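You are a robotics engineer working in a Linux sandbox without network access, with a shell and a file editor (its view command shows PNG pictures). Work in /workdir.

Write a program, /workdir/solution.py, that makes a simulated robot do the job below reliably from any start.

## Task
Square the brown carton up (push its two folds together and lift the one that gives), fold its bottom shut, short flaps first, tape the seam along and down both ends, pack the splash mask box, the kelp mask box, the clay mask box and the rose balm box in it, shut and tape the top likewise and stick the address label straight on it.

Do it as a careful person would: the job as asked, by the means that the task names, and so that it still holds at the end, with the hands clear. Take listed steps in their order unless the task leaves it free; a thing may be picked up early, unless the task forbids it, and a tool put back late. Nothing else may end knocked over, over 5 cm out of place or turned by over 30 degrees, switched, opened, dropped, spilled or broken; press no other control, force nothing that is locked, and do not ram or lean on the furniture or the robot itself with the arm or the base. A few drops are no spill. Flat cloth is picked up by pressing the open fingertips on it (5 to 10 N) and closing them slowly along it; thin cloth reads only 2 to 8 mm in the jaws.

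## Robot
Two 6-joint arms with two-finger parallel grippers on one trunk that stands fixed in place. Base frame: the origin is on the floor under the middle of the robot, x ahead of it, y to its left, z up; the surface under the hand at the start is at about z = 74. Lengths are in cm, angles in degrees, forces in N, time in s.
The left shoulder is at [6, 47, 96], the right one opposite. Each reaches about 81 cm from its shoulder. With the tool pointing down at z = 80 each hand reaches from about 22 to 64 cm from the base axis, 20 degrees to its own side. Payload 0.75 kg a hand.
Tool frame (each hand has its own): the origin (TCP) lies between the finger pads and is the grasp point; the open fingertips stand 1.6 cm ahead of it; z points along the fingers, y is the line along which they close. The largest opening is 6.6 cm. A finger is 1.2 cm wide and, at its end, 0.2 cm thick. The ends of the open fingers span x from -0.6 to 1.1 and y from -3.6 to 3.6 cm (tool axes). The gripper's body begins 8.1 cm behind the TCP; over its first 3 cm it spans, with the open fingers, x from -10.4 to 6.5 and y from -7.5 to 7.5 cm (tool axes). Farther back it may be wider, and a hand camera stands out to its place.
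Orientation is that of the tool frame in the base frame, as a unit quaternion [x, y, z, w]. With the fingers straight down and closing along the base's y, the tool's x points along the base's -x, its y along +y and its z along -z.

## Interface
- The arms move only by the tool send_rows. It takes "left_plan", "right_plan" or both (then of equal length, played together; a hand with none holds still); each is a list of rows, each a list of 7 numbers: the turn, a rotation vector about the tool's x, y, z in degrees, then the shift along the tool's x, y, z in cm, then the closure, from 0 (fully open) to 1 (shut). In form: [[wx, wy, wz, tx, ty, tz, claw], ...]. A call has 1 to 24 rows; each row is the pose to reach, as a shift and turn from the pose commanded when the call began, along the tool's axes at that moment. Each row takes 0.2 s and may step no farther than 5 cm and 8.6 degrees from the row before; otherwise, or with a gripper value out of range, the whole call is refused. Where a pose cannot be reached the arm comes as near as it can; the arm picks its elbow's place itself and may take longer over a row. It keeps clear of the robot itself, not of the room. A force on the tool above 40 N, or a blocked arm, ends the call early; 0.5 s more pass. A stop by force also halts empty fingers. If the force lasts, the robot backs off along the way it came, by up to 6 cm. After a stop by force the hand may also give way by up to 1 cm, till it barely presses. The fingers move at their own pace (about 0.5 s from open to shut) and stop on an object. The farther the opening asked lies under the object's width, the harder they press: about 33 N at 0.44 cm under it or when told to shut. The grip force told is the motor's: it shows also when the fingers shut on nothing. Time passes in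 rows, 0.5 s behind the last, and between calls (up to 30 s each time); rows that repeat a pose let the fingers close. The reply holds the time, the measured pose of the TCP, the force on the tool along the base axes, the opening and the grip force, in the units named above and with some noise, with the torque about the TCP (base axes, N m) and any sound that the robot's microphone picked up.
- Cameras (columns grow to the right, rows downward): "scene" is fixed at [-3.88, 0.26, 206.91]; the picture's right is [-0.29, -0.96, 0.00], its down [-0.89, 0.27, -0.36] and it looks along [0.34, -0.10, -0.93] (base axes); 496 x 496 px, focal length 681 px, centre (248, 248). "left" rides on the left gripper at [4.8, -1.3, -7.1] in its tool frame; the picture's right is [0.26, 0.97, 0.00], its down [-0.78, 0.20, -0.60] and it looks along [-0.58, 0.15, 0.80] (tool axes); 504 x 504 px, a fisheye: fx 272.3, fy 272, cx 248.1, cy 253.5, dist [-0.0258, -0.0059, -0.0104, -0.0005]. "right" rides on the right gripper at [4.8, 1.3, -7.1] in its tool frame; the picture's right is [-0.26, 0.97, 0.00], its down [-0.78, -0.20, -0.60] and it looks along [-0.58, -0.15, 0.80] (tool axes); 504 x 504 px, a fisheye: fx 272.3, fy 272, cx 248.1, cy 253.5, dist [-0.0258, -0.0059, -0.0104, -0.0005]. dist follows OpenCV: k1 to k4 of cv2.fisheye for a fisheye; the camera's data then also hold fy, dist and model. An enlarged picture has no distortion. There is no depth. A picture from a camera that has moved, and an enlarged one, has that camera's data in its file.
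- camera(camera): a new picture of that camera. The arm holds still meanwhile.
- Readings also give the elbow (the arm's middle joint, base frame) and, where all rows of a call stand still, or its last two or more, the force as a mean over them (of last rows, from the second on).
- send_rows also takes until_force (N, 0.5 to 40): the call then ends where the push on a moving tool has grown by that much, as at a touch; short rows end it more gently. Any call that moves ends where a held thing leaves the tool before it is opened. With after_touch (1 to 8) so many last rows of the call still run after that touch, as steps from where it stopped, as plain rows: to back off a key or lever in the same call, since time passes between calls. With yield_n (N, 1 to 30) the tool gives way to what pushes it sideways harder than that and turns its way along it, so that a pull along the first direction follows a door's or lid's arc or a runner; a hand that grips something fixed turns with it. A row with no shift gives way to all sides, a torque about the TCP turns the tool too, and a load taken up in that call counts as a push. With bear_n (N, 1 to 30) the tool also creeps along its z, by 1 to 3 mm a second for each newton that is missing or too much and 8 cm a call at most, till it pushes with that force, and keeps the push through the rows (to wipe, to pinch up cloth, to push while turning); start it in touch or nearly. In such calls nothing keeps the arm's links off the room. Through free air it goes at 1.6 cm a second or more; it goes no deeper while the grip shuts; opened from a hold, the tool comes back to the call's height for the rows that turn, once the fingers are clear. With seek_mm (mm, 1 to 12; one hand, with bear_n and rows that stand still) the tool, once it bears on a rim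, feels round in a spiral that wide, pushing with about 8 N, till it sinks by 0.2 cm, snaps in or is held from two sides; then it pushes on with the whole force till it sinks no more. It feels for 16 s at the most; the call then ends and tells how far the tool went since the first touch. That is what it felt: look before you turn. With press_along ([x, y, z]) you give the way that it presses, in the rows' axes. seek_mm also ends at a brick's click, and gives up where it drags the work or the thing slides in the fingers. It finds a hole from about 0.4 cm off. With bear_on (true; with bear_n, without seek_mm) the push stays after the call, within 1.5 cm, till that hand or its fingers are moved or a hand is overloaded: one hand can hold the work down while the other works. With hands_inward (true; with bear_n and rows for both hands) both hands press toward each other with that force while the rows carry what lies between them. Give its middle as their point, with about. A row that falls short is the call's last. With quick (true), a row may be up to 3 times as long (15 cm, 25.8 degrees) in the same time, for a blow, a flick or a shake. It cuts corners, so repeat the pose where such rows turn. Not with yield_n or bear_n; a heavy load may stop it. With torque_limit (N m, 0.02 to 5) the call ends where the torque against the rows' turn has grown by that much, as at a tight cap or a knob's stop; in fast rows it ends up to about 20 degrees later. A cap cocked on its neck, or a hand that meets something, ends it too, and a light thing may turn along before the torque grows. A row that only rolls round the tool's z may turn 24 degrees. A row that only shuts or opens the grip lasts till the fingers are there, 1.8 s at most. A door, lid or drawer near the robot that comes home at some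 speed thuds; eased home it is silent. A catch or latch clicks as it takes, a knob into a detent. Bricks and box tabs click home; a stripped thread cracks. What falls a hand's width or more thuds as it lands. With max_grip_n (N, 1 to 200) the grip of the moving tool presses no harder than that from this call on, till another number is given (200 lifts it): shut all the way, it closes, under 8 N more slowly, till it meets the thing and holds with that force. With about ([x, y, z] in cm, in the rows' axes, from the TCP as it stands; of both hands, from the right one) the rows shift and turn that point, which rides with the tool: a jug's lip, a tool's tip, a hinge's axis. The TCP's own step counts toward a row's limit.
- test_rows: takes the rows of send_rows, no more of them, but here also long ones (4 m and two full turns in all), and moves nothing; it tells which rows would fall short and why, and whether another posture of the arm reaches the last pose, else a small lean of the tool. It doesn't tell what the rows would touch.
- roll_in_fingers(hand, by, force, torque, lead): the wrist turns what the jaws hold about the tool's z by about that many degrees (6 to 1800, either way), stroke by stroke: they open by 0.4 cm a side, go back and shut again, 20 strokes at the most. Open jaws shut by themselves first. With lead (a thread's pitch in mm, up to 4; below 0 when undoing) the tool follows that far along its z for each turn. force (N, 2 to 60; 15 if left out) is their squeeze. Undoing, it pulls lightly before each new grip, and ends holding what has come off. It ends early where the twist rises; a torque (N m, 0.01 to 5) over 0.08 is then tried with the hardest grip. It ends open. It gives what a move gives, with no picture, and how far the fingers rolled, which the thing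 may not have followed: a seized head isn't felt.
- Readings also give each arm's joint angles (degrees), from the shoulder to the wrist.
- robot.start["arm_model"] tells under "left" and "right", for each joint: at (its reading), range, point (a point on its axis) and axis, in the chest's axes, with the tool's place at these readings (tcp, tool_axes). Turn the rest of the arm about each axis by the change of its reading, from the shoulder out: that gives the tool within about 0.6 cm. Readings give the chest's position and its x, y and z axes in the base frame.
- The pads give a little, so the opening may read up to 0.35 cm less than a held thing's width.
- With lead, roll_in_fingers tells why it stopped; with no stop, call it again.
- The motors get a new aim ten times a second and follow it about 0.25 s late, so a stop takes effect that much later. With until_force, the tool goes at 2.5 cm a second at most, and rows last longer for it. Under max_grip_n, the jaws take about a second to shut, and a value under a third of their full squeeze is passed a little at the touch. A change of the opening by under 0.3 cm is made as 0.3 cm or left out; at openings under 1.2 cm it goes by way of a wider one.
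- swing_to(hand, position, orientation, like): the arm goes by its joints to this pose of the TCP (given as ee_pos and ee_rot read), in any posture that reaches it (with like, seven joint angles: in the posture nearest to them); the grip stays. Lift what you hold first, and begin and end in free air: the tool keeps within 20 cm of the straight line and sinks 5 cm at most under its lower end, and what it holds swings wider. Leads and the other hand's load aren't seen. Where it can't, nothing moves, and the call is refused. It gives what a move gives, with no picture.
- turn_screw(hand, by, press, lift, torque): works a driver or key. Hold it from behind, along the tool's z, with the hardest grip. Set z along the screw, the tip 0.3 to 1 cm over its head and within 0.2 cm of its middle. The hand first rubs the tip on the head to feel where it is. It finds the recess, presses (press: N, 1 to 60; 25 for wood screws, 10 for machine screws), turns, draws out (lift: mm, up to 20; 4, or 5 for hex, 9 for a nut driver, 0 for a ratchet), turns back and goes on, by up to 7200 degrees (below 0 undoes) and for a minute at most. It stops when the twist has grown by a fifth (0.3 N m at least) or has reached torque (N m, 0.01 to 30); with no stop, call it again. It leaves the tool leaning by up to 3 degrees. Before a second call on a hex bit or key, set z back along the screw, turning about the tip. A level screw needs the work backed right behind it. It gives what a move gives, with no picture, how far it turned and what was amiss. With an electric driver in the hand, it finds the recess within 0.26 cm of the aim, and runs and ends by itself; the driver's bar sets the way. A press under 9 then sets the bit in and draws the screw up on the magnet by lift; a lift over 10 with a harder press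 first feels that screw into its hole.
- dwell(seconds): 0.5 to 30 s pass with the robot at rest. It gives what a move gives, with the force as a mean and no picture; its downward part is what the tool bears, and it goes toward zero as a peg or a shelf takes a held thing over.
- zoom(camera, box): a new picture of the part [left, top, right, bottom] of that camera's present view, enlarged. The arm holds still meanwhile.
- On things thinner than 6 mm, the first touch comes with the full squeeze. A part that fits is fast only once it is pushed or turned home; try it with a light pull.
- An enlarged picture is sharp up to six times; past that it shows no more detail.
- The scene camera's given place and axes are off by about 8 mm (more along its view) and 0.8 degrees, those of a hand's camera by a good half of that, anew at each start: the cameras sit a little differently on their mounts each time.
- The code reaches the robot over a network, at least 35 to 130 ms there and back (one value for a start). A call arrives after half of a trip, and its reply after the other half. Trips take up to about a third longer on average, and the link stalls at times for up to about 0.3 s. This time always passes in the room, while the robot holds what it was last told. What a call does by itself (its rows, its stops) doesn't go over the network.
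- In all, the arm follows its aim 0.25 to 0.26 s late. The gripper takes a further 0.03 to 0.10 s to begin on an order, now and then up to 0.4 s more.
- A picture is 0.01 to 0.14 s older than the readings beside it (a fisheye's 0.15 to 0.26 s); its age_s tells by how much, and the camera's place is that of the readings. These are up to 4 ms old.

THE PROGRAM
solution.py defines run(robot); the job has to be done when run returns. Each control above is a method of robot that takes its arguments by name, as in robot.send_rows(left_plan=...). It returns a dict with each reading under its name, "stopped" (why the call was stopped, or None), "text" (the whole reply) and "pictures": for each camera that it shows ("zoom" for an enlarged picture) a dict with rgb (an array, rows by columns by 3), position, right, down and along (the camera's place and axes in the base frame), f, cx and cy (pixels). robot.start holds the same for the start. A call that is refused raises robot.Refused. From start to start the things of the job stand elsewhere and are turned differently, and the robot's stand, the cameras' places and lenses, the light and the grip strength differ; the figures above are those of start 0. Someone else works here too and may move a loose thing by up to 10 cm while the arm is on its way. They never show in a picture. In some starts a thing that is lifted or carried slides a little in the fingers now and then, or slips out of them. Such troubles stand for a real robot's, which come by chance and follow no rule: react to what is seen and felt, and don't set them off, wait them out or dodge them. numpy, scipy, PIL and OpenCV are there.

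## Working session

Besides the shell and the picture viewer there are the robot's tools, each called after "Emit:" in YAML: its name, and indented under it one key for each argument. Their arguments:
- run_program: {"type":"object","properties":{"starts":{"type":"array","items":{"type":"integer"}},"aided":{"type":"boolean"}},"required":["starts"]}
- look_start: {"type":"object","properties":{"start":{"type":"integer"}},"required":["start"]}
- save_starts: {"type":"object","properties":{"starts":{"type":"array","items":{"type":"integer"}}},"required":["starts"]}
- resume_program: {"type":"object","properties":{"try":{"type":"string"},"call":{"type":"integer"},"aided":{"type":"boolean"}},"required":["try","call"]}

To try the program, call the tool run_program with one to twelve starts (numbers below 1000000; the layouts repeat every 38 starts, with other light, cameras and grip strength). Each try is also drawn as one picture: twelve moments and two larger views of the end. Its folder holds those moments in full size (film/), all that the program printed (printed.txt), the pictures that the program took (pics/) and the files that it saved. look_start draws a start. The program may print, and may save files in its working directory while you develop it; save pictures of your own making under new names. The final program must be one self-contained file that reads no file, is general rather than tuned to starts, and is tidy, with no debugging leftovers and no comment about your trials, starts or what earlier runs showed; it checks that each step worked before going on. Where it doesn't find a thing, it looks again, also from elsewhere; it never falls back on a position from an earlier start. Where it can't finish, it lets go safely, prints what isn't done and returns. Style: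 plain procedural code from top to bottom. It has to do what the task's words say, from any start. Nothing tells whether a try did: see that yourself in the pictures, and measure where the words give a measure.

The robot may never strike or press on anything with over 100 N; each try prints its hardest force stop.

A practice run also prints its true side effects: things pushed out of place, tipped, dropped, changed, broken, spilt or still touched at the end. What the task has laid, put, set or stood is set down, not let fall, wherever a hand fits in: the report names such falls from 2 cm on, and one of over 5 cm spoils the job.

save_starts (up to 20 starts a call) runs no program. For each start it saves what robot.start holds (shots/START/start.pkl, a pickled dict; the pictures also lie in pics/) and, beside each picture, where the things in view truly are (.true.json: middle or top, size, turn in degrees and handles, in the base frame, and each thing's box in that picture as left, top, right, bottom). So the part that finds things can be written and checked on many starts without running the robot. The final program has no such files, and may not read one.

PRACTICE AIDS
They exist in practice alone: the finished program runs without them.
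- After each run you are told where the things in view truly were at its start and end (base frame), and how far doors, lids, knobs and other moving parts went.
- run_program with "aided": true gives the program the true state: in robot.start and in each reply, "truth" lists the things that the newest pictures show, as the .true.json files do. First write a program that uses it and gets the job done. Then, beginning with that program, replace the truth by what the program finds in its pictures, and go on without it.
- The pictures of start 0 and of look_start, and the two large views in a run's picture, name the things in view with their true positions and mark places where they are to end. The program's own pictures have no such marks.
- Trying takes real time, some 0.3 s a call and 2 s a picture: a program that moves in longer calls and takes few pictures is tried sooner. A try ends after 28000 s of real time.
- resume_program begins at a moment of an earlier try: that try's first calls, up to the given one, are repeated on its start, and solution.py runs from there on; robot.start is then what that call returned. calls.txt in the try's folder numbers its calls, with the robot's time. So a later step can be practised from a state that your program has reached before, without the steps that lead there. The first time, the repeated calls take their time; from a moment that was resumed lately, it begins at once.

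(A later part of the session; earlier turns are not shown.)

Emit:
run_program:
  starts: [114,117,122,125,126,128,129,130,132,134]
  aided: true

```text
start 114: the program ran to its end; ended at 420 s after 177 calls; force stops 0; side effects: none; picture: runs/123_start114/film.png
truly, at the start (base frame, cm): brown carton middle [37.4, -19.7, 74.2], turned -78.0 degrees; splash mask box middle [35.0, -3.0, 76.3], turned -2.0 degrees; brown carton inside top [32.5, -20.7, 81.8], turned -78.0 degrees; kelp mask box middle [60.9, -9.9, 75.8], turned 71.0 degrees; clay mask box middle [35.3, 8.9, 76.3], turned 40.0 degrees; rose balm box middle [31.0, 23.2, 75.6], turned 79.0 degrees; address label middle [53.8, 14.7, 81.5], turned -104.0 degrees; brown carton back wall middle [40.4, -34.4, 75.1], turned to 178.0 degrees (shut 90.0, open 0.0); brown carton back top flap middle [49.6, -32.4, 75.1], turned to 0.0 degrees (shut 90.0, open 0.0); brown carton back bottom flap middle [31.3, -36.3, 75.1], turned to 0.0 degrees (shut 90.0, open 0.0); brown carton left wall middle [36.7, -16.2, 74.8], turned to 2.0 degrees (shut 90.0, open 0.0); brown carton front top flap middle [46.6, -17.8, 74.2], turned to 0.0 degrees (shut 90.0, open 0.0); brown carton left top flap middle [45.5, -14.4, 74.8], turned to 0.0 degrees (shut 90.0, open 0.0); brown carton front bottom flap middle [28.2, -21.6, 74.2], turned to 0.0 degrees (shut 90.0, open 0.0); brown carton left bottom flap middle [27.9, -18.1, 74.8], turned to 0.0 degrees (shut 90.0, open 0.0); red tape gun middle [42.5, -52.3, 76.9], turned 13.0 degrees
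truly, at the end (base frame, cm): brown carton middle [37.4, -19.7, 74.2], turned -78.0 degrees; splash mask box middle [35.0, -3.0, 76.3], turned -2.0 degrees; brown carton inside top [32.5, -20.7, 81.8], turned -78.0 degrees; kelp mask box middle [60.9, -9.9, 75.8], turned 71.0 degrees; clay mask box middle [35.3, 8.9, 76.3], turned 40.0 degrees; rose balm box middle [31.0, 23.2, 75.6], turned 79.0 degrees; address label middle [53.8, 14.7, 81.5], turned -104.0 degrees; red tape gun middle [42.5, -52.3, 76.9], turned 13.0 degrees; brown carton right bottom flap middle [32.4, -39.6, 74.4], turned to -0.0 degrees (shut 90.0, open 0.0); small pink bowl middle [33.2, 36.7, 75.8], turned -90.0 degrees; brown carton back bottom flap middle [31.3, -36.3, 75.1], turned to 0.0 degrees (shut 90.0, open 0.0); brown carton back wall middle [40.4, -34.4, 75.1], turned to 178.0 degrees (shut 90.0, open 0.0); brown carton back top flap middle [49.6, -32.4, 75.1], turned to 0.0 degrees (shut 90.0, open 0.0)
truly, parts that move: brown carton back wall turns from 90 (shut) to 0 (open) degrees: 178 at the start, 178 to 178 on the way, 178 at the end; brown carton back top flap turns from 90 (shut) to 0 (open) degrees: 0 at the start, 0 to 0 on the way, 0 at the end; brown carton back bottom flap turns from 90 (shut) to 0 (open) degrees: 0 at the start, 0 to 0 on the way, 0 at the end; brown carton left wall turns from 90 (shut) to 0 (open) degrees: 2 at the start, 2 to 2 on the way, 2 at the end; brown carton front top flap turns from 90 (shut) to 0 (open) degrees: 0 at the start, 0 to 0 on the way, 0 at the end; brown carton left top flap turns from 90 (shut) to 0 (open) degrees: 0 at the start, 0 to 0 on the way, 0 at the end; brown carton front bottom flap turns from 90 (shut) to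 0 (open) degrees: 0 at the start, 0 to 0 on the way, 0 at the end; brown carton left bottom flap turns from 90 (shut) to 0 (open) degrees: 0 at the start, 0 to 0 on the way, 0 at the end
SAVED s0 198.7
SAVED s1 205.5
Trouble: there is no place to square the carton up.
Trouble: there is no place to square the carton up.
Trouble: there is no place to square the carton up.
Trouble: there is no place to square the carton up.
Not done: square the carton up, fold its bottom shut, tape the bottom, turn the carton over, pack the boxes, fold the top shut, tape the top, stick the label on.

start 117: the program ran to its end; ended at 1572 s after 1136 calls; force stops 0; side effects: none; picture: runs/123_start117/film.png
truly, at the start (base frame, cm): brown carton middle [41.1, -11.6, 74.2], turned -101.0 degrees; splash mask box middle [33.8, 8.7, 76.3], turned 11.0 degrees; brown carton inside top [36.3, -10.7, 81.8], turned -101.0 degrees; kelp mask box middle [62.7, 6.4, 75.8], turned 107.0 degrees; clay mask box middle [34.8, 29.1, 76.3], turned -79.0 degrees; rose balm box middle [32.0, 18.6, 75.6], turned 73.0 degrees; address label middle [48.6, 27.0, 81.5], turned -90.0 degrees; label feeder middle [51.2, 27.0, 77.7], turned -90.0 degrees; brown carton left bottom flap middle [33.0, -6.4, 74.8], turned to 0.0 degrees (shut 90.0, open 0.0); brown carton front bottom flap middle [31.9, -9.8, 74.2], turned to 0.0 degrees (shut 90.0, open 0.0); brown carton back bottom flap middle [29.1, -24.5, 75.1], turned to 0.0 degrees (shut 90.0, open 0.0); brown carton left wall middle [41.8, -8.2, 74.8], turned to 2.0 degrees (shut 90.0, open 0.0); brown carton back wall middle [38.3, -26.3, 75.1], turned to 178.0 degrees (shut 90.0, open 0.0); small pink bowl middle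 [33.2, 46.7, 75.8], turned -90.0 degrees; white clay brush middle [49.5, 51.7, 81.0], turned -90.0 degrees; pink massage stone middle [43.2, 51.8, 78.5], turned -90.0 degrees
truly, at the end (base frame, cm): brown carton middle [34.4, -9.0, 79.7], turned 154.0 degrees; splash mask box middle [39.0, 2.0, 77.1], turned -29.0 degrees; brown carton inside top [37.7, -2.1, 74.8], turned 154.0 degrees; kelp mask box middle [35.9, -4.8, 76.5], turned 154.0 degrees; clay mask box middle [39.0, 1.9, 81.7], turned -25.0 degrees; rose balm box middle [25.9, -41.9, 75.6], turned -179.0 degrees; address label middle [48.6, 27.0, 81.5], turned -90.0 degrees; white clay brush middle [49.5, 51.7, 81.0], turned -90.0 degrees; pink massage stone middle [43.2, 51.8, 78.5], turned -90.0 degrees; jade face roller middle [55.1, 51.8, 80.8], turned -90.0 degrees; small pink bowl middle [33.2, 46.7, 75.8], turned -90.0 degrees; red tape gun middle [44.9, -50.2, 76.9], turned 7.0 degrees; drying stand middle [48.7, 51.7, 75.5], turned -90.0 degrees
truly, parts that move: brown carton left bottom flap turns from 90 (shut) to 0 (open) degrees: 0 at the start, 0 to 150.7 on the way, 89.7 at the end; brown carton front bottom flap turns from 90 (shut) to 0 (open) degrees: 0 at the start, -39.4 to 90.4 on the way, 90 at the end; brown carton back bottom flap turns from 90 (shut) to 0 (open) degrees: 0 at the start, -46 to 90.4 on the way, 90 at the end; brown carton left wall turns from 90 (shut) to 0 (open) degrees: 2 at the start, 2 to 135 on the way, 87.5 at the end; brown carton back wall turns from 90 (shut) to 0 (open) degrees: 178 at the start, 45 to 178 on the way, 92.5 at the end; brown carton left top flap turns from 90 (shut) to 0 (open) degrees: 0 at the start, 0 to 0 on the way, -0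 at the end; brown carton front top flap turns from 90 (shut) to 0 (open) degrees: 0 at the start, -70.6 to 3.4 on the way, -40.6 at the end; brown carton back top flap turns from 90 (shut) to 0 (open) degrees: 0 at the start, -72.1 to 2.1 on the way, -41.6 at the end
SAVED s0 192.3
SAVED s1 198.8
SAVED s2 452.0
SAVED s3 684.7
SAVED s4 912.8
SAVED s5 1028.6
Trouble: the kelp mask box slipped out of the fingers.
Trouble: the clay mask box slipped out of the fingers.
Trouble: a hand met something on its way.
Trouble: a hand met something on its way.
Trouble: a hand met something on its way.
Trouble: a hand met something on its way.
Not done: pack the boxes, fold the top shut, tape the top, stick the label on.

start 122: the program ran to its end; ended at 2021 s after 1305 calls; force stops 0; side effects: none; picture: runs/123_start122/film.png
truly, at the start (base frame, cm): brown carton middle [47.6, -16.4, 74.2], turned -70.0 degrees; splash mask box middle [41.0, 2.1, 76.3], turned -3.0 degrees; brown carton inside top [43.0, -18.1, 81.8], turned -70.0 degrees; kelp mask box middle [59.4, 3.0, 75.8], turned 167.0 degrees; clay mask box middle [42.9, 11.8, 76.3], turned -59.0 degrees; rose balm box middle [33.3, 13.2, 75.6], turned 109.0 degrees; address label middle [62.6, 16.0, 81.5], turned -98.0 degrees; brown carton left bottom flap middle [38.0, -16.2, 74.8], turned to 0.0 degrees (shut 90.0, open 0.0); brown carton front bottom flap middle [38.8, -19.6, 74.2], turned to 0.0 degrees (shut 90.0, open 0.0); brown carton left wall middle [46.5, -13.1, 74.8], turned to 2.0 degrees (shut 90.0, open 0.0); brown carton back bottom flap middle [43.9, -33.7, 75.1], turned to 0.0 degrees (shut 90.0, open 0.0); small pink bowl middle [38.2, 41.7, 75.8], turned -90.0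 degrees; brown carton left top flap middle [54.9, -10.1, 74.8], turned to 0.0 degrees (shut 90.0, open 0.0); brown carton back wall middle [52.7, -30.5, 75.1], turned to 178.0 degrees (shut 90.0, open 0.0); label feeder middle [65.2, 15.6, 77.7], turned -98.0 degrees; brown carton front top flap middle [56.5, -13.2, 74.2], turned to 0.0 degrees (shut 90.0, open 0.0)
truly, at the end (base frame, cm): brown carton middle [34.2, -15.1, 79.7], turned 147.0 degrees; address label middle [40.1, -6.0, 85.5], turned -123.0 degrees; kelp oil vial middle [34.7, 49.2, 76.8], turned -90.0 degrees; pink massage stone middle [48.2, 46.8, 78.5], turned -90.0 degrees; white clay brush middle [54.5, 46.7, 81.0], turned -90.0 degrees; small pink bowl middle [38.2, 41.7, 75.8], turned -90.0 degrees; bamboo tray middle [47.7, 65.2, 75.5], turned -90.0 degrees; jade face roller middle [60.1, 46.8, 80.8], turned -90.0 degrees; drying stand middle [53.7, 46.7, 75.5], turned -90.0 degrees; red tape gun middle [59.4, -55.1, 76.9], turned 17.0 degrees
truly, parts that move: brown carton left bottom flap turns from 90 (shut) to 0 (open) degrees: 0 at the start, -1.5 to 147.6 on the way, 89.7 at the end; brown carton front bottom flap turns from 90 (shut) to 0 (open) degrees: 0 at the start, -33.5 to 90.5 on the way, 90 at the end; brown carton left wall turns from 90 (shut) to 0 (open) degrees: 2 at the start, 2 to 135 on the way, 89.9 at the end; brown carton back bottom flap turns from 90 (shut) to 0 (open) degrees: 0 at the start, -48.1 to 90.5 on the way, 90 at the end; brown carton left top flap turns from 90 (shut) to 0 (open) degrees: 0 at the start, 0 to 135.3 on the way, 89.9 at the end; brown carton back wall turns from 90 (shut) to 0 (open) degrees: 178 at the start, 45 to 178 on the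 way, 90.1 at the end; brown carton front top flap turns from 90 (shut) to 0 (open) degrees: 0 at the start, -69.8 to 90.4 on the way, 89.5 at the end; brown carton back top flap turns from 90 (shut) to 0 (open) degrees: 0 at the start, -74.7 to 90.4 on the way, 90.2 at the end
SAVED s0 200.4
SAVED s1 206.5
SAVED s2 634.8
SAVED s3 868.1
SAVED s4 1087.3
SAVED s5 1202.8
SAVED s6 1505.5
SAVED s7 1688.5
SAVED s8 1922.2
SAVED s9 2014.0
The carton is packed, taped and labelled.

start 125: the program ran to its end; ended at 1902 s after 1308 calls; force stops 0; side effects: none; picture: runs/123_start125/film.png
truly, at the start (base frame, cm): brown carton middle [41.3, -9.1, 74.2], turned -103.0 degrees; splash mask box middle [35.7, 9.8, 76.3], turned 0.0 degrees; brown carton inside top [36.4, -8.0, 81.8], turned -103.0 degrees; kelp mask box middle [50.6, 9.8, 75.8], turned -16.0 degrees; clay mask box middle [32.1, 18.9, 76.3], turned 63.0 degrees; rose balm box middle [38.4, 28.0, 75.6], turned 7.0 degrees; address label middle [50.5, 22.5, 81.5], turned -80.0 degrees; brown carton left bottom flap middle [33.3, -3.7, 74.8], turned to 0.0 degrees (shut 90.0, open 0.0); brown carton front bottom flap middle [32.1, -7.0, 74.2], turned to 0.0 degrees (shut 90.0, open 0.0); brown carton left wall middle [42.1, -5.7, 74.8], turned to 2.0 degrees (shut 90.0, open 0.0); label feeder middle [53.0, 23.0, 77.7], turned -80.0 degrees; brown carton back bottom flap middle [28.8, -21.6, 75.1], turned to 0.0 degrees (shut 90.0, open 0.0); brown carton back wall middle [37.9, -23.7, 75.1], turned to 178.0 degrees (shut 90.0, open 0.0); brown carton left top flap middle [50.8, -7.7, 74.8], turned to 0.0 degrees (shut 90.0, open 0.0); brown carton front top flap middle [50.4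, -11.2, 74.2], turned to 0.0 degrees (shut 90.0, open 0.0); brown carton back top flap middle [47.1, -25.8, 75.1], turned to 0.0 degrees (shut 90.0, open 0.0)
truly, at the end (base frame, cm): brown carton middle [35.5, -16.4, 79.7], turned 146.0 degrees; brown carton inside top [39.8, -10.0, 74.8], turned 146.0 degrees; address label middle [41.5, -6.9, 85.5], turned -124.0 degrees; small pink bowl middle [33.2, 46.7, 75.8], turned -90.0 degrees; red tape gun middle [49.2, -53.4, 76.9], turned 10.0 degrees
truly, parts that move: brown carton left bottom flap turns from 90 (shut) to 0 (open) degrees: 0 at the start, 0 to 150.3 on the way, 89.7 at the end; brown carton front bottom flap turns from 90 (shut) to 0 (open) degrees: 0 at the start, -36.4 to 90.4 on the way, 90 at the end; brown carton left wall turns from 90 (shut) to 0 (open) degrees: 2 at the start, 2 to 135 on the way, 89.8 at the end; brown carton back bottom flap turns from 90 (shut) to 0 (open) degrees: 0 at the start, -47.3 to 90.4 on the way, 90 at the end; brown carton back wall turns from 90 (shut) to 0 (open) degrees: 178 at the start, 45 to 178 on the way, 90.2 at the end; brown carton left top flap turns from 90 (shut) to 0 (open) degrees: 0 at the start, 0 to 135.3 on the way, 90 at the end; brown carton front top flap turns from 90 (shut) to 0 (open) degrees: 0 at the start, -71.1 to 90.3 on the way, 90.1 at the end; brown carton back top flap turns from 90 (shut) to 0 (open) degrees: 0 at the start, -74.1 to 90.3 on the way, 90.3 at the end
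SAVED s0 194.8
SAVED s1 201.0
SAVED s2 439.1
SAVED s3 668.0
Trouble: the tape gun caught on something.
SAVED s4 1014.6
SAVED s5 1129.5
SAVED s6 1410.2
SAVED s7 1589.8
SAVED s8 1814.5
SAVED s9 1894.3
The carton is packed, taped and labelled.

start 126: the program ran to its end; ended at 2082 s after 1427 calls; force stops 0; side effects: none; picture: runs/123_start126/film.png
truly, at the start (base frame, cm): splash mask box middle [43.1, 3.4, 76.3], turned -2.0 degrees; brown carton inside top [42.9, -13.6, 81.8], turned -103.0 degrees; kelp mask box middle [60.5, 5.1, 75.8], turned 178.0 degrees; clay mask box middle [57.4, 21.7, 76.3], turned 19.0 degrees; rose balm box middle [47.7, 12.7, 75.6], turned 165.0 degrees; address label middle [66.9, 16.2, 81.5], turned -83.0 degrees; brown carton front bottom flap middle [38.6, -12.6, 74.2], turned to 0.0 degrees (shut 90.0, open 0.0); brown carton left bottom flap middle [39.7, -9.3, 74.8], turned to 0.0 degrees (shut 90.0, open 0.0); brown carton back bottom flap middle [35.1, -27.2, 75.1], turned to 0.0 degrees (shut 90.0, open 0.0); kelp oil vial middle [39.7, 49.2, 76.8], turned -90.0 degrees; brown carton left wall middle [48.5, -11.3, 74.8], turned to 2.0 degrees (shut 90.0, open 0.0); brown carton back wall middle [44.2, -29.4, 75.1], turned to 178.0 degrees (shut 90.0, open 0.0); bamboo tray middle [52.7, 65.2, 75.5], turned -90.0 degrees; pink massage stone middle [53.2, 46.8, 78.5], turned -90.0 degrees; brown carton left top flap middle [57.3, -13.4, 74.8], turned to 0.0 degrees (shut 90.0, open 0.0); white clay brush middle [59.5, 46.7, 81.0], turned -90.0 degrees
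truly, at the end (base frame, cm): brown carton middle [36.8, -15.7, 79.7], turned 145.0 degrees; address label middle [43.0, -6.4, 85.6], turned -125.0 degrees; kelp oil vial middle [39.7, 49.2, 76.8], turned -90.0 degrees; pink massage stone middle [53.2, 46.8, 78.5], turned -90.0 degrees; small pink bowl middle [43.2, 41.7, 75.8], turned -90.0 degrees; white clay brush middle [59.5, 46.7, 81.0], turned -90.0 degrees; bamboo tray middle [52.7, 65.2, 75.5], turned -90.0 degrees; jade face roller middle [65.1, 46.8, 80.8], turned -90.0 degrees; drying stand middle [58.7, 46.7, 75.5], turned -90.0 degrees
truly, parts that move: brown carton front bottom flap turns from 90 (shut) to 0 (open) degrees: 0 at the start, -37.1 to 90.4 on the way, 90.1 at the end; brown carton left bottom flap turns from 90 (shut) to 0 (open) degrees: 0 at the start, 0 to 146.2 on the way, 89.7 at the end; brown carton back bottom flap turns from 90 (shut) to 0 (open) degrees: 0 at the start, -45.5 to 90.4 on the way, 90 at the end; brown carton left wall turns from 90 (shut) to 0 (open) degrees: 2 at the start, 2 to 135 on the way, 89.9 at the end; brown carton back wall turns from 90 (shut) to 0 (open) degrees: 178 at the start, 45 to 178 on the way, 90.1 at the end; brown carton left top flap turns from 90 (shut) to 0 (open) degrees: 0 at the start, 0 to 135.3 on the way, 90 at the end; brown carton front top flap turns from 90 (shut) to 0 (open) degrees: 0 at the start, -71.5 to 90.5 on the way, 90.2 at the end; brown carton back top flap turns from 90 (shut) to 0 (open) degrees: 0 at the start, -72.2 to 90.5 on the way, 90.3 at the end
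SAVED s0 192.8
SAVED s1 197.7
SAVED s2 683.2
SAVED s3 907.0
Trouble: the gun slipped out of the fingers.
SAVED s4 1187.5
SAVED s5 1301.6
SAVED s6 1584.1
SAVED s7 1765.7
SAVED s8 1985.4
SAVED s9 2074.7
The carton is packed, taped and labelled.

start 128: the program ran to its end; ended at 2030 s after 1427 calls; force stops 0; side effects: none; picture: runs/123_start128/film.png
truly, at the start (base frame, cm): brown carton middle [44.9, -5.8, 74.2], turned -74.0 degrees; splash mask box middle [33.4, 18.7, 76.3], turned 80.0 degrees; brown carton inside top [40.1, -7.2, 81.8], turned -74.0 degrees; kelp mask box middle [64.1, 15.7, 75.8], turned -100.0 degrees; clay mask box middle [47.7, 14.9, 76.3], turned 52.0 degrees; rose balm box middle [35.1, 34.4, 75.6], turned 129.0 degrees; address label middle [49.6, 29.3, 81.5], turned -99.0 degrees; label feeder middle [52.2, 28.9, 77.7], turned -99.0 degrees; brown carton left bottom flap middle [35.3, -4.9, 74.8], turned to 0.0 degrees (shut 90.0, open 0.0); brown carton front bottom flap middle [35.8, -8.4, 74.2], turned to 0.0 degrees (shut 90.0, open 0.0); brown carton left wall middle [43.9, -2.5, 74.8], turned to 2.0 degrees (shut 90.0, open 0.0); brown carton back bottom flap middle [39.9, -22.8, 75.1], turned to 0.0 degrees (shut 90.0, open 0.0); brown carton left top flap middle [52.6, 0.0, 74.8], turned to 0.0 degrees (shut 90.0, open 0.0); small pink bowl middle [38.2, 51.7, 75.8], turned -90.0 degrees; brown carton back wall middle [48.9, -20.3, 75.1], turned to 178.0 degrees (shut 90.0, open 0.0); brown carton front top flap middle [53.9, -3.3, 74.2], turned to 0.0 degrees (shut 90.0, open 0.0)
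truly, at the end (base frame, cm): brown carton middle [35.2, -15.7, 79.7], turned 146.0 degrees; brown carton inside top [39.4, -9.3, 74.8], turned 146.0 degrees; address label middle [41.2, -6.3, 85.6], turned -124.0 degrees; pink massage stone middle [48.2, 56.8, 78.5], turned -90.0 degrees; white clay brush middle [54.5, 56.7, 81.0], turned -90.0 degrees; small pink bowl middle [38.2, 51.7, 75.8], turned -90.0 degrees; jade face roller middle [60.1, 56.8, 80.8], turned -90.0 degrees; drying stand middle [53.7, 56.7, 75.5], turned -90.0 degrees; bamboo tray middle [47.7, 75.2, 75.5], turned -90.0 degrees; red tape gun middle [56.8, -41.4, 76.9], turned 8.0 degrees
truly, parts that move: brown carton left bottom flap turns from 90 (shut) to 0 (open) degrees: 0 at the start, 0 to 151 on the way, 89.7 at the end; brown carton front bottom flap turns from 90 (shut) to 0 (open) degrees: 0 at the start, -36.5 to 90.4 on the way, 90.1 at the end; brown carton left wall turns from 90 (shut) to 0 (open) degrees: 2 at the start, 2 to 135 on the way, 89.8 at the end; brown carton back bottom flap turns from 90 (shut) to 0 (open) degrees: 0 at the start, -46.9 to 90.4 on the way, 90 at the end; brown carton left top flap turns from 90 (shut) to 0 (open) degrees: 0 at the start, 0 to 135.3 on the way, 90 at the end; brown carton back wall turns from 90 (shut) to 0 (open) degrees: 178 at the start, 45 to 178 on the way, 90.2 at the end; brown carton front top flap turns from 90 (shut) to 0 (open) degrees: 0 at the start, -69.6 to 90.3 on the way, 90.2 at the end; brown carton back top flap turns from 90 (shut) to 0 (open) degrees: 0 at the start, -74 to 90.4 on the way, 90.3 at the end
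SAVED s0 194.4
SAVED s1 200.2
SAVED s2 406.4
SAVED s3 630.2
Trouble: the gun slipped out of the fingers.
SAVED s4 900.6
SAVED s5 1013.5
SAVED s6 1311.3
SAVED s7 1490.4
Trouble: the tape broke on its way.
SAVED s8 1930.0
SAVED s9 2022.5
The carton is packed, taped and labelled.

start 129: the program ran to its end; ended at 1745 s after 1159 calls; force stops 0; side effects: none; picture: runs/123_start129/film.png
truly, at the start (base frame, cm): brown carton middle [39.7, -10.3, 74.2], turned -53.0 degrees; splash mask box middle [39.8, 15.8, 76.3], turned -112.0 degrees; brown carton inside top [35.7, -13.3, 81.8], turned -53.0 degrees; kelp mask box middle [62.0, 7.5, 75.8], turned 92.0 degrees; clay mask box middle [38.3, 29.4, 76.3], turned -22.0 degrees; rose balm box middle [30.3, 18.4, 75.6], turned -94.0 degrees; address label middle [54.0, 25.3, 81.5], turned -85.0 degrees; label feeder middle [56.5, 25.5, 77.7], turned -85.0 degrees; brown carton left top flap middle [44.8, -2.1, 74.8], turned to 0.0 degrees (shut 90.0, open 0.0); brown carton left bottom flap middle [30.4, -12.9, 74.8], turned to 0.0 degrees (shut 90.0, open 0.0); brown carton left wall middle [37.6, -7.5, 74.8], turned to 2.0 degrees (shut 90.0, open 0.0); brown carton front bottom flap middle [32.2, -15.9, 74.2], turned to 0.0 degrees (shut 90.0, open 0.0); brown carton front top flap middle [47.2, -4.7, 74.2], turned to 0.0 degrees (shut 90.0, open 0.0); small pink bowl middle [33.2, 46.7, 75.8], turned -90.0 degrees; brown carton back bottom flap middle [41.2, -27.9, 75.1], turned to 0.0 degrees (shut 90.0, open 0.0); white clay brush middle [49.5, 51.7, 81.0], turned -90.0 degrees
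truly, at the end (base frame, cm): brown carton middle [33.9, -15.3, 79.7], turned 147.0 degrees; address label middle [39.8, -6.0, 85.5], turned -123.0 degrees; white clay brush middle [49.5, 51.7, 81.0], turned -90.0 degrees; pink massage stone middle [43.2, 51.8, 78.5], turned -90.0 degrees; kelp oil vial middle [29.7, 54.2, 76.8], turned -90.0 degrees; small pink bowl middle [33.2, 46.7, 75.8], turned -90.0 degrees; jade face roller middle [55.1, 51.8, 80.8], turned -90.0 degrees; drying stand middle [48.7, 51.7, 75.5], turned -90.0 degrees; bamboo tray middle [42.7, 70.2, 75.5], turned -90.0 degrees; red tape gun middle [57.2, -49.9, 76.9], turned -14.0 degrees
truly, parts that move: brown carton left top flap turns from 90 (shut) to 0 (open) degrees: 0 at the start, 0 to 135.3 on the way, 90 at the end; brown carton left bottom flap turns from 90 (shut) to 0 (open) degrees: 0 at the start, -1.4 to 150.5 on the way, 89.7 at the end; brown carton left wall turns from 90 (shut) to 0 (open) degrees: 2 at the start, 2 to 135 on the way, 89.9 at the end; brown carton front bottom flap turns from 90 (shut) to 0 (open) degrees: 0 at the start, -35.6 to 90.6 on the way, 90 at the end; brown carton front top flap turns from 90 (shut) to 0 (open) degrees: 0 at the start, -70.1 to 90.4 on the way, 90 at the end; brown carton back bottom flap turns from 90 (shut) to 0 (open) degrees: 0 at the start, -48.1 to 90.7 on the way, 90 at the end; brown carton back wall turns from 90 (shut) to 0 (open) degrees: 178 at the start, 45 to 178 on the way, 90.1 at the end; brown carton back top flap turns from 90 (shut) to 0 (open) degrees: 0 at the start, -74.2 to 90.4 on the way, 90.3 at the end
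SAVED s0 197.2
SAVED s1 202.8
SAVED s2 454.5
SAVED s3 681.0
SAVED s4 841.4
SAVED s5 957.1
SAVED s6 1252.5
SAVED s7 1433.3
SAVED s8 1645.5
SAVED s9 1737.5
The carton is packed, taped and labelled.

start 130: the program ran to its end; ended at 1841 s after 1186 calls; force stops 0; side effects: none; picture: runs/123_start130/film.png
truly, at the start (base frame, cm): splash mask box middle [37.7, -0.7, 76.3], turned 2.0 degrees; brown carton inside top [34.7, -20.9, 81.8], turned -94.0 degrees; kelp mask box middle [59.0, -10.1, 75.8], turned -84.0 degrees; clay mask box middle [37.1, 7.1, 76.3], turned 164.0 degrees; rose balm box middle [41.9, 17.9, 75.6], turned -97.0 degrees; address label middle [55.7, 16.1, 81.5], turned -80.0 degrees; brown carton back wall middle [38.7, -36.2, 75.1], turned to 178.0 degrees (shut 90.0, open 0.0); brown carton back bottom flap middle [29.3, -35.6, 75.1], turned to 0.0 degrees (shut 90.0, open 0.0); brown carton front bottom flap middle [30.3, -20.6, 74.2], turned to 0.0 degrees (shut 90.0, open 0.0); brown carton left wall middle [39.9, -17.7, 74.8], turned to 2.0 degrees (shut 90.0, open 0.0); brown carton left bottom flap middle [30.9, -17.1, 74.8], turned to 0.0 degrees (shut 90.0, open 0.0); brown carton back top flap middle [48.0, -36.8, 75.1], turned to 0.0 degrees (shut 90.0, open 0.0); brown carton front top flap middle [49.0, -21.9, 74.2], turned to 0.0 degrees (shut 90.0, open 0.0); brown carton left top flap middle [48.9, -18.4, 74.8], turned to 0.0 degrees (shut 90.0, open 0.0); red tape gun middle [45.6, -57.2, 76.9], turned 17.0 degrees; label feeder middle [58.3, 16.5, 77.7], turned -80.0 degrees
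truly, at the end (base frame, cm): brown carton middle [36.0, -23.0, 79.7], turned 151.0 degrees; brown carton inside top [39.7, -16.2, 74.8], turned 151.0 degrees; address label middle [41.2, -13.1, 85.5], turned -119.0 degrees; red tape gun middle [45.9, -57.4, 76.9], turned 16.0 degrees; jade face roller middle [55.1, 41.8, 80.8], turned -90.0 degrees; drying stand middle [48.7, 41.7, 75.5], turned -90.0 degrees; brown carton front top flap middle [37.9, -19.6, 85.3], turned to 90.2 degrees (shut 90.0, open 0.0)
truly, parts that move: brown carton back wall turns from 90 (shut) to 0 (open) degrees: 178 at the start, 45 to 178 on the way, 90.1 at the end; brown carton back bottom flap turns from 90 (shut) to 0 (open) degrees: 0 at the start, -48.7 to 90.8 on the way, 90 at the end; brown carton front bottom flap turns from 90 (shut) to 0 (open) degrees: 0 at the start, -35.2 to 90.7 on the way, 90 at the end; brown carton left wall turns from 90 (shut) to 0 (open) degrees: 2 at the start, 2 to 135 on the way, 89.9 at the end; brown carton left bottom flap turns from 90 (shut) to 0 (open) degrees: 0 at the start, -1.5 to 150.4 on the way, 89.7 at the end; brown carton back top flap turns from 90 (shut) to 0 (open) degrees: 0 at the start, -73.4 to 90.5 on the way, 90.2 at the end; brown carton front top flap turns from 90 (shut) to 0 (open) degrees: 0 at the start, -71.9 to 90.5 on the way, 90.2 at the end; brown carton left top flap turns from 90 (shut) to 0 (open) degrees: 0 at the start, 0 to 135.3 on the way, 89.9 at the end
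SAVED s0 202.5
SAVED s1 209.8
SAVED s2 427.6
SAVED s3 668.3
SAVED s4 852.0
SAVED s5 971.8
SAVED s6 1270.0
SAVED s7 1457.1
SAVED s8 1711.9
SAVED s9 1833.2
The carton is packed, taped and labelled.

start 132: the program ran to its end; ended at 1585 s after 1020 calls; force stops 1, the hardest at 40 N; side effects: none; picture: runs/123_start132/film.png
truly, at the start (base frame, cm): brown carton middle [40.1, -18.0, 74.2], turned -100.0 degrees; splash mask box middle [45.4, -1.0, 76.3], turned -10.0 degrees; brown carton inside top [35.2, -17.2, 81.8], turned -100.0 degrees; kelp mask box middle [59.5, -3.3, 75.8], turned -114.0 degrees; clay mask box middle [46.2, 9.9, 76.3], turned 40.0 degrees; rose balm box middle [30.5, 14.3, 75.6], turned -66.0 degrees; address label middle [57.6, 13.0, 81.5], turned -79.0 degrees; brown carton left bottom flap middle [31.9, -13.0, 74.8], turned to 0.0 degrees (shut 90.0, open 0.0); brown carton left wall middle [40.7, -14.6, 74.8], turned to 2.0 degrees (shut 90.0, open 0.0); brown carton front bottom flap middle [30.9, -16.4, 74.2], turned to 0.0 degrees (shut 90.0, open 0.0); brown carton back wall middle [37.5, -32.8, 75.1], turned to 178.0 degrees (shut 90.0, open 0.0); brown carton back bottom flap middle [28.2, -31.1, 75.1], turned to 0.0 degrees (shut 90.0, open 0.0); label feeder middle [60.1, 13.5, 77.7], turned -79.0 degrees; brown carton left top flap middle [49.6, -16.1, 74.8], turned to 0.0 degrees (shut 90.0, open 0.0); brown carton front top flap middle [49.3, -19.7, 74.2], turned to 0.0 degrees (shut 90.0, open 0.0); brown carton back top flap middle [46.7, -34.4, 75.1], turned to 0.0 degrees (shut 90.0, open 0.0)
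truly, at the end (base frame, cm): brown carton middle [28.5, 7.2, 79.7], turned 167.0 degrees; splash mask box middle [31.0, 18.1, 77.1], turned 171.0 degrees; kelp mask box middle [29.5, 11.0, 76.5], turned 166.0 degrees; clay mask box middle [30.9, 18.3, 81.7], turned 77.0 degrees; rose balm box middle [29.8, 11.1, 79.9], turned -103.0 degrees; address label middle [57.6, 13.0, 81.5], turned -79.0 degrees; white clay brush middle [49.5, 41.7, 81.0], turned -90.0 degrees; pink massage stone middle [43.2, 41.8, 78.5], turned -90.0 degrees; jade face roller middle [55.1, 41.8, 80.8], turned -90.0 degrees; red tape gun middle [50.3, -63.3, 76.9], turned 4.0 degrees; small pink bowl middle [33.2, 36.7, 75.8], turned -90.0 degrees; brown carton back top flap middle [31.9, 21.9, 89.1], turned to 4.5 degrees (shut 90.0, open 0.0); drying stand middle [48.7, 41.7, 75.5], turned -90.0 degrees
truly, parts that move: brown carton left bottom flap turns from 90 (shut) to 0 (open) degrees: 0 at the start, 0 to 148.8 on the way, 89.7 at the end; brown carton left wall turns from 90 (shut) to 0 (open) degrees: 2 at the start, 2 to 135 on the way, 89.9 at the end; brown carton front bottom flap turns from 90 (shut) to 0 (open) degrees: 0 at the start, -40.5 to 90.5 on the way, 90 at the end; brown carton back wall turns from 90 (shut) to 0 (open) degrees: 178 at the start, 45 to 178 on the way, 90.1 at the end; brown carton back bottom flap turns from 90 (shut) to 0 (open) degrees: 0 at the start, -45.8 to 90.5 on the way, 90 at the end; brown carton left top flap turns from 90 (shut) to 0 (open) degrees: 0 at the start, 0 to 135.3 on the way, 81.4 at the end; brown carton front top flap turns from 90 (shut) to 0 (open) degrees: 0 at the start, -71.8 to 27.2 on the way, 3.9 at the end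; brown carton back top flap turns from 90 (shut) to 0 (open) degrees: 0 at the start, -73.8 to 26 on the way, 4.5 at the end
SAVED s0 193.0
SAVED s1 200.0
SAVED s2 454.3
SAVED s3 679.6
SAVED s4 849.8
SAVED s5 958.3
SAVED s6 1245.5
Trouble: the carton does not look as it should.
Trouble: the carton does not look as it should.
Trouble: the carton does not look as it should.
Trouble: the carton does not look as it should.
Not done: fold the top shut, tape the top, stick the label on.

start 134: the program ran to its end; ended at 2262 s after 1554 calls; force stops 0; side effects: none; picture: runs/123_start134/film.png
truly, at the start (base frame, cm): splash mask box middle [34.8, 6.1, 76.3], turned 108.0 degrees; brown carton inside top [49.3, -20.4, 81.8], turned -81.0 degrees; kelp mask box middle [51.7, 7.5, 75.8], turned -4.0 degrees; clay mask box middle [45.9, 19.2, 76.3], turned -11.0 degrees; rose balm box middle [32.6, 21.9, 75.6], turned -93.0 degrees; address label middle [59.3, 20.0, 81.5], turned -81.0 degrees; brown carton left bottom flap middle [44.7, -17.6, 74.8], turned to 0.0 degrees (shut 90.0, open 0.0); brown carton front bottom flap middle [44.9, -21.1, 74.2], turned to 0.0 degrees (shut 90.0, open 0.0); brown carton left wall middle [53.6, -16.1, 74.8], turned to 2.0 degrees (shut 90.0, open 0.0); brown carton back bottom flap middle [47.4, -35.9, 75.1], turned to 0.0 degrees (shut 90.0, open 0.0)
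truly, at the end (base frame, cm): brown carton middle [34.9, -15.8, 79.7], turned 147.0 degrees; brown carton inside top [39.0, -9.3, 74.8], turned 147.0 degrees; address label middle [40.5, -6.7, 85.5], turned -123.0 degrees; kelp oil vial middle [34.7, 49.2, 76.8], turned -90.0 degrees; pink massage stone middle [48.2, 46.8, 78.5], turned -90.0 degrees; white clay brush middle [54.5, 46.7, 81.0], turned -90.0 degrees; red tape gun middle [48.3, -56.2, 76.9], turned -6.0 degrees; small pink bowl middle [38.2, 41.7, 75.8], turned -90.0 degrees; jade face roller middle [60.1, 46.8, 80.8], turned -90.0 degrees; bamboo tray middle [47.7, 65.2, 75.5], turned -90.0 degrees; drying stand middle [53.7, 46.7, 75.5], turned -90.0 degrees
truly, parts that move: brown carton left bottom flap turns from 90 (shut) to 0 (open) degrees: 0 at the start, -0.9 to 150.8 on the way, 89.8 at the end; brown carton front bottom flap turns from 90 (shut) to 0 (open) degrees: 0 at the start, -37.2 to 90.6 on the way, 89.9 at the end; brown carton left wall turns from 90 (shut) to 0 (open) degrees: 2 at the start, 2 to 135 on the way, 89.9 at the end; brown carton back bottom flap turns from 90 (shut) to 0 (open) degrees: 0 at the start, -46.8 to 90.6 on the way, 90 at the end; brown carton left top flap turns from 90 (shut) to 0 (open) degrees: 0 at the start, 0 to 135.3 on the way, 90 at the end; brown carton front top flap turns from 90 (shut) to 0 (open) degrees: 0 at the start, -69.7 to 90.3 on the way, 89.9 at the end; brown carton back wall turns from 90 (shut) to 0 (open) degrees: 178 at the start, 45 to 178 on the way, 90.1 at the end; brown carton back top flap turns from 90 (shut) to 0 (open) degrees: 0 at the start, -75 to 90.3 on the way, 90.3 at the end
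SAVED s0 198.0
SAVED s1 204.2
SAVED s2 490.3
SAVED s3 724.9
SAVED s4 905.6
SAVED s5 1016.8
Trouble: the kelp mask box slipped out of the fingers.
Trouble: the left hand has no free way.
Trouble: the left hand has no free way.
SAVED s6 1545.5
SAVED s7 1726.1
Trouble: the tape broke on its way.
SAVED s8 2166.8
SAVED s9 2254.9
The carton is packed, taped and labelled.
```

```bash
cd /workdir; wc -l src/*.py; ls runs | tail -15; cat dev/g.sh; cat dev/at.sh; cat dev/mk.sh
```

```text
   388 src/a_motion.py
   299 src/b_vision.py
   132 src/c_fit.py
   307 src/d_things.py
   166 src/e_boxes.py
   263 src/f_carton.py
    82 src/g_flaps.py
   102 src/h_over.py
   280 src/i_tape.py
   124 src/j_pack.py
   117 src/k_label.py
   222 src/l_plan.py
  2482 total
118_start2
119_start17
120_start7
121_start17
122_start17
123_start114
123_start117
123_start122
123_start125
123_start126
123_start128
123_start129
123_start130
123_start132
123_start134
#!/bin/bash
# g.sh RUN FROM_REGEX N : log lines from the first match
cd /workdir; sed 's/np.float64//g; s/  */ /g; s/\[ /[/g; s/ \]/]/g; s/\(rip \?\)\{2,\}/rip+/g' runs/$1/log.txt | awk -v p="$2" '$0~p{f=1} f' | head -${3:-60} | cut -c1-${4:-190}
#!/bin/bash
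# at.sh RUN : call numbers of the saved states
cd /workdir/runs/$1; grep SAVED printed.txt | while read a n t; do echo $n $t call $(awk -v t=$t '{for(i=1;i<=NF;i++) if($i+0==t && i>1){c=$1}} END{print c}' calls.txt); done
#!/bin/bash
# usage: mk.sh < experiment
cd /workdir; cat src/*.py dev/dev.py > dev/core.py; cat dev/core.py - > solution.py; python3 -m py_compile solution.py; python3 -m pyflakes solution.py 2>/dev/null | grep -i undefined
cat src/*.py | grep -o "^def [a-z_0-9]*" | sort | uniq -d
```

```bash
cd /workdir; cat src/l_plan.py
```

```text
# ---------------------------------------------------------------- planning the room

def needs(ways, cartons):
    """The room that is left, by the arms' limits and the things that must stay, when the hands go
    these ways, each with its opening, and the carton takes up these parts; and the space that it takes."""
    room = min([6] + [leeway(hand, way) for hand, _, way in ways])
    space = cartons + [part for _, opening, way in ways for pose in way for part in hand_parts(pose, opening)]
    if room > 0 and space:
        as_read = [part for hand, opening, way in ways for pose in way
                   for part in hand_parts(forward(hand, inverse(hand, pose) - S.zero[hand]), opening)]
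        room = min(room, gap_between(space, others('carton', *(set(BOXES) - set(S.stuck)))),
                   off_platform(cloud(cartons + as_read)) + 0.4)
    return room, space


def stood(x, stance, upper=OPEN):
    return placed(carton_shape(stance, 90, upper), *standing(x, stance))


def turning_needs(x):
    steps = overturning_way(x)
    steps = [apart(steps[0], 3), *steps[::2], apart(steps[-1], 3)]
    rolling = [part for roll in (30, 60, 120, 150) for part in placed(
        carton_parts(90, SHUT, OPEN), vec(*x[:2], S.table + 24), about_z(x[2]) @ about_y(-roll))]
    return needs([(hand, 6.6, [poses[hand] for poses in steps]) for hand in HANDS], stood(x, 'upright') + rolling)


def squaring_needs(x):
    frame = standing(x, 'on its side')
    left = [fold_pose(frame, 'left', corner, 0, *off) for corner, *off in ((0, 2, 9), (0, 2), (86,), (86, 2, 1.5), (86, 12, 18))]
    right = [fold_pose(frame, 'right', *step) for step in ((2, HOOK, 2, 9), (0, HOOK, 2), (45, FORK), (90, FORK), (134, FORK))]
    ways = [('left', 0, left), ('right', FORK, right)]
    cartons = placed(lying(2), *frame)
    if hardest_squeeze(frame) < 15.5:
        return -1, []
    if needs(ways, cartons)[0] > 0:
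        way, frames = standing_way(frame, 90, standing(S.taping - SPIN, 'on its flaps'))
        ways.append(('left', 4.6, way))
        cartons += [part for pose in frames[::2] for part in placed(carton_parts(90, OPEN, OPEN), *pose)]
    return needs(ways, cartons)


def dragging_needs(start, end):
    """The flat carton is first slid and then turned."""
    legs = [(a, b) for a, b in zip((start, vec(*end[:2], start[2])), (vec(*end[:2], start[2]), end)) if norm(b - a) > 1]
    return needs([(hand, 6.6, way) for leg in legs for hand, way in dragging_ways(*leg).items()],
                 [part for leg in legs for x in on_the_way(*leg)[1:] for part in model_of('carton')(x)])


def squaring_spot():
    """The nearest spot to drag the flat carton to, from which the hands can square it and stand it up."""
    here = S.spot['carton']
    spots = [vec(x, y, here[2] + turned) for x in np.arange(S.near + 8, 56, 2.0) for y in np.arange(-20, 8, 2.0)
             for turned in (0, 12, -12, 24, -24, 36, -36)]
    spots.sort(key=lambda x: norm(x[:2] - here[:2]) + abs(x[2] - here[2]))
    for least, x in product((1.1, 0.6), spots):
        if squaring_needs(x)[0] > least and dragging_needs(here, x)[0] > least - 0.6:
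            return x
    raise Failed('there is no place to square the carton up')


def plan():
    """Chooses where the carton is taped, turned over and packed; the space for all that is kept free."""
    S.home = S.spot['gun']
    if not gun_grip(S.home):
        raise Failed('the tape gun is out of reach')
    S.taping = vec(max(40, S.near + 10.5), -10.5, -34)
    spots = [vec(x, y, yaw) for x in np.arange(max(38, S.near + 7), 45, 1.5) for y in range(-12, -1, 2)
             for yaw in (0, 5, -5)]
    S.turning = max(spots, key=lambda x: min(2.5, turning_needs(x)[0]) - 0.02 * norm(x - vec(41, -6, 0)))
    spots = [vec(max(37, S.near + 8.5), y, -27) for y in range(-2, -11, -1)]
    S.packing = max(spots, key=lambda x: min(2, needs([], stood(x, 'upright') + stood(x - SPIN, 'upright'))[0]))
    S.open_carton = stood(S.packing, 'upright', (-42, 0, -42, 0))
    S.open_carton += [part for off in corners((-1, 1), (-1.2, 1.2), [0]) for part in placed(S.open_carton[4:8], vec(*off), np.eye(3))]
    stops = [S.taping - SPIN, S.taping + SPIN, S.turning, S.packing - SPIN, S.packing, S.taping]
    S.later = turning_needs(S.turning)[1] + hand_parts(gun_grip(S.home), 6.6) \
        + [part for leg in zip(stops, stops[1:]) for x in on_the_way(*leg) for part in stood(x, 'upright')[:4]] \
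        + [part for along, lean in ((WALL_WAY + 4, -5), (-WALL_WAY, 48), (-WALL_WAY - 5, 24))
           for part in placed(GUN, *gun_frame(standing(S.taping, 'upright'), vec(along, 0, -1), lean))]
    choices = []
    for S.row in (1, -1):
        S.packings = {name: packings(standing(S.packing, 'upright'), S.open_carton, name, 2) for name in BOXES}
        hands = [len({option[0] for option in options}) for options in S.packings.values()]
        choices.append((min(hands), sum(hands) + sum(packable(name, S.spot[name]) for name in BOXES), S.row, S.packings))
    S.row, S.packings = max(choices, key=lambda choice: choice[:3])[2:]
    log('plan F', S.turning, '%.1f' % turning_needs(S.turning)[0], 'P', S.packing, 'row', S.row, [''.join(sorted({o[0][0] for o in v})) for v in S.packings.values()]) #dev


def make_room(needed, later):
    """Moves the boxes out of the space that is needed now. Where it can be done they go to spots
    that aren't needed later either and from which they can be packed. Returns those left in the way."""
    handed = []
    for _ in range(16):
        loose = [name for name in BOXES if name not in S.packed]
        in_way = [name for name in loose if gap_between(S.parts[name], needed) < 0.5]
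        astray = in_way + [name for name in loose if name not in in_way
                           and (gap_between(S.parts[name], later) < 0.5 or not packable(name, S.spot[name]))]
        if any(shift_box(name, needed + later, packable) for name in astray) \
                or any(drag_box(name) for name in astray if not grips_at(name, S.spot[name])):
            continue
        handed.append(next((name for name in astray + loose * bool(in_way) if name not in handed and hand_over(name)), None))
        if handed[-1]:
            shift_box(handed[-1], needed + later, lambda name, x: x[1] < -20 and packable(name, x))
        elif not any(shift_box(name, keep_out) for keep_out in (needed + later, needed) for name in in_way):
            break
    return [name for name in in_way if gap_between(S.parts[name], needed) < 0.25]


# ---------------------------------------------------------------- the job

def square_carton():
    """Drags the flat carton to where both hands reach it, clears the space round it and squares it up."""
    for _ in range(14):
        here = S.spot['carton']
        if abs(S.corner - 90) < 10:
            return
        room, space = squaring_needs(here)
        log('squaring room %.1f' % room) #dev
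        if room > 0.25 or S.corner > 8:
            S.stuck = make_room(space, S.later)
            if not S.stuck:
                lift_fold()
        else:
            x = squaring_spot()
            log('squaring spot', here, x) #dev
            S.stuck = make_room(dragging_needs(here, x)[1], squaring_needs(x)[1] + S.later)
            if not S.stuck:
                drag_carton(vec(*x[:2], here[2]) if norm(x[:2] - here[:2]) > 3 else x)
    raise Failed('the carton does not stay square')


def shut_bottom():
    if S.stance == 'on its side':
        stand_carton(S.taping - SPIN)
    if make_room(S.later, []):
        raise Failed('there is no room to work')
    fold_flaps(S.taping)


def free_hands():
    """Lifts both hands clear and puts down what they still hold."""
    dwell(1)
    for hand, name in list(S.carrying.items()):
        if width(hand) < 1:
            S.spot[name] = attach(pose_of(hand), invert(S.hold[hand]))[0] * vec(1, 1, 0)
            let_go(hand, 0.75)
    for hand in HANDS:
        if hand not in S.carrying and width(hand) < 1:
            grip(hand, 0.75)
        move({hand: shifted(pose_of(hand), 8 * Z)}, step=2, pushes={hand: 0 * Z})
        settle(hand)
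    for hand, name in list(S.carrying.items()):
        park(OTHER[hand])
        if name == 'gun':
            return_gun()
        else:
            set_down(name, hand, S.spot[name])
    park(*HANDS)


def recover():
    """After a mishap: frees the hands, looks at the carton, seeks what has fallen and takes a box
    that has fallen onto something down."""
    free_hands()
    if not hasattr(S, 'packings'):
        return
    see_carton(flaps=() if S.stance in ('on its side', *S.taped) else range(4))
    for name in RESTS:
        if name not in S.parts:
            seek(name)
    for name in [name for name in BOXES if name not in S.packed]:
        S.packings[name] = packings(standing(S.packing, 'upright'), S.open_carton, name, 2)
        for _ in range(3):
            if perched(name) and not shift_box(name, S.later + S.parts['carton'], packable):
                shift_box(name, S.parts['carton'])
        if perched(name):
            raise Failed(f'the {name} has fallen where the fingers cannot take it')


STEPS = [('find the things', survey), ('plan the room', plan), ('square the carton up', square_carton),
         ('fold its bottom shut', shut_bottom), ('tape the bottom', tape_seam), ('turn the carton over', turn_over),
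         ('pack the boxes', pack_boxes), ('fold the top shut', lambda: fold_flaps(S.packing)),
         ('tape the top', tape_seam), ('stick the label on', stick_label)]


def attempt(step):
    """Does a step; after a mishap it recovers and tries again."""
    failures = 0
    for tries in range(12):
        try:
            if tries:
                recover()
            step()
            return True
        except (Failed, S.robot.Refused) as trouble:
            print(f'Trouble: {trouble}.')
            log('TROUBLE', trouble, S.reply['t']); status('left'); status('right') #dev
            failures += not isinstance(trouble, Slipped)
            if failures == 4:
                break
    try:
        free_hands()
    except (Failed, S.robot.Refused) as trouble:
        print(f'Trouble in freeing the hands: {trouble}.')
    return False


def run(robot):
    begin(robot)
    return finish(0) #dev
def finish(first, last=99): #dev
    for k, (text, step) in enumerate(STEPS):
        if not first <= k <= last: continue #dev
        log('==', k, text, S.reply['t'], 'cpu %d' % time.process_time()) #dev
        if not attempt(step):
            print('Not done: ' + ', '.join(text for text, _ in STEPS[k:]) + '.')
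            return
        save(f's{k}') #dev
    park(*HANDS)
    print('The carton is packed, taped and labelled.')
```

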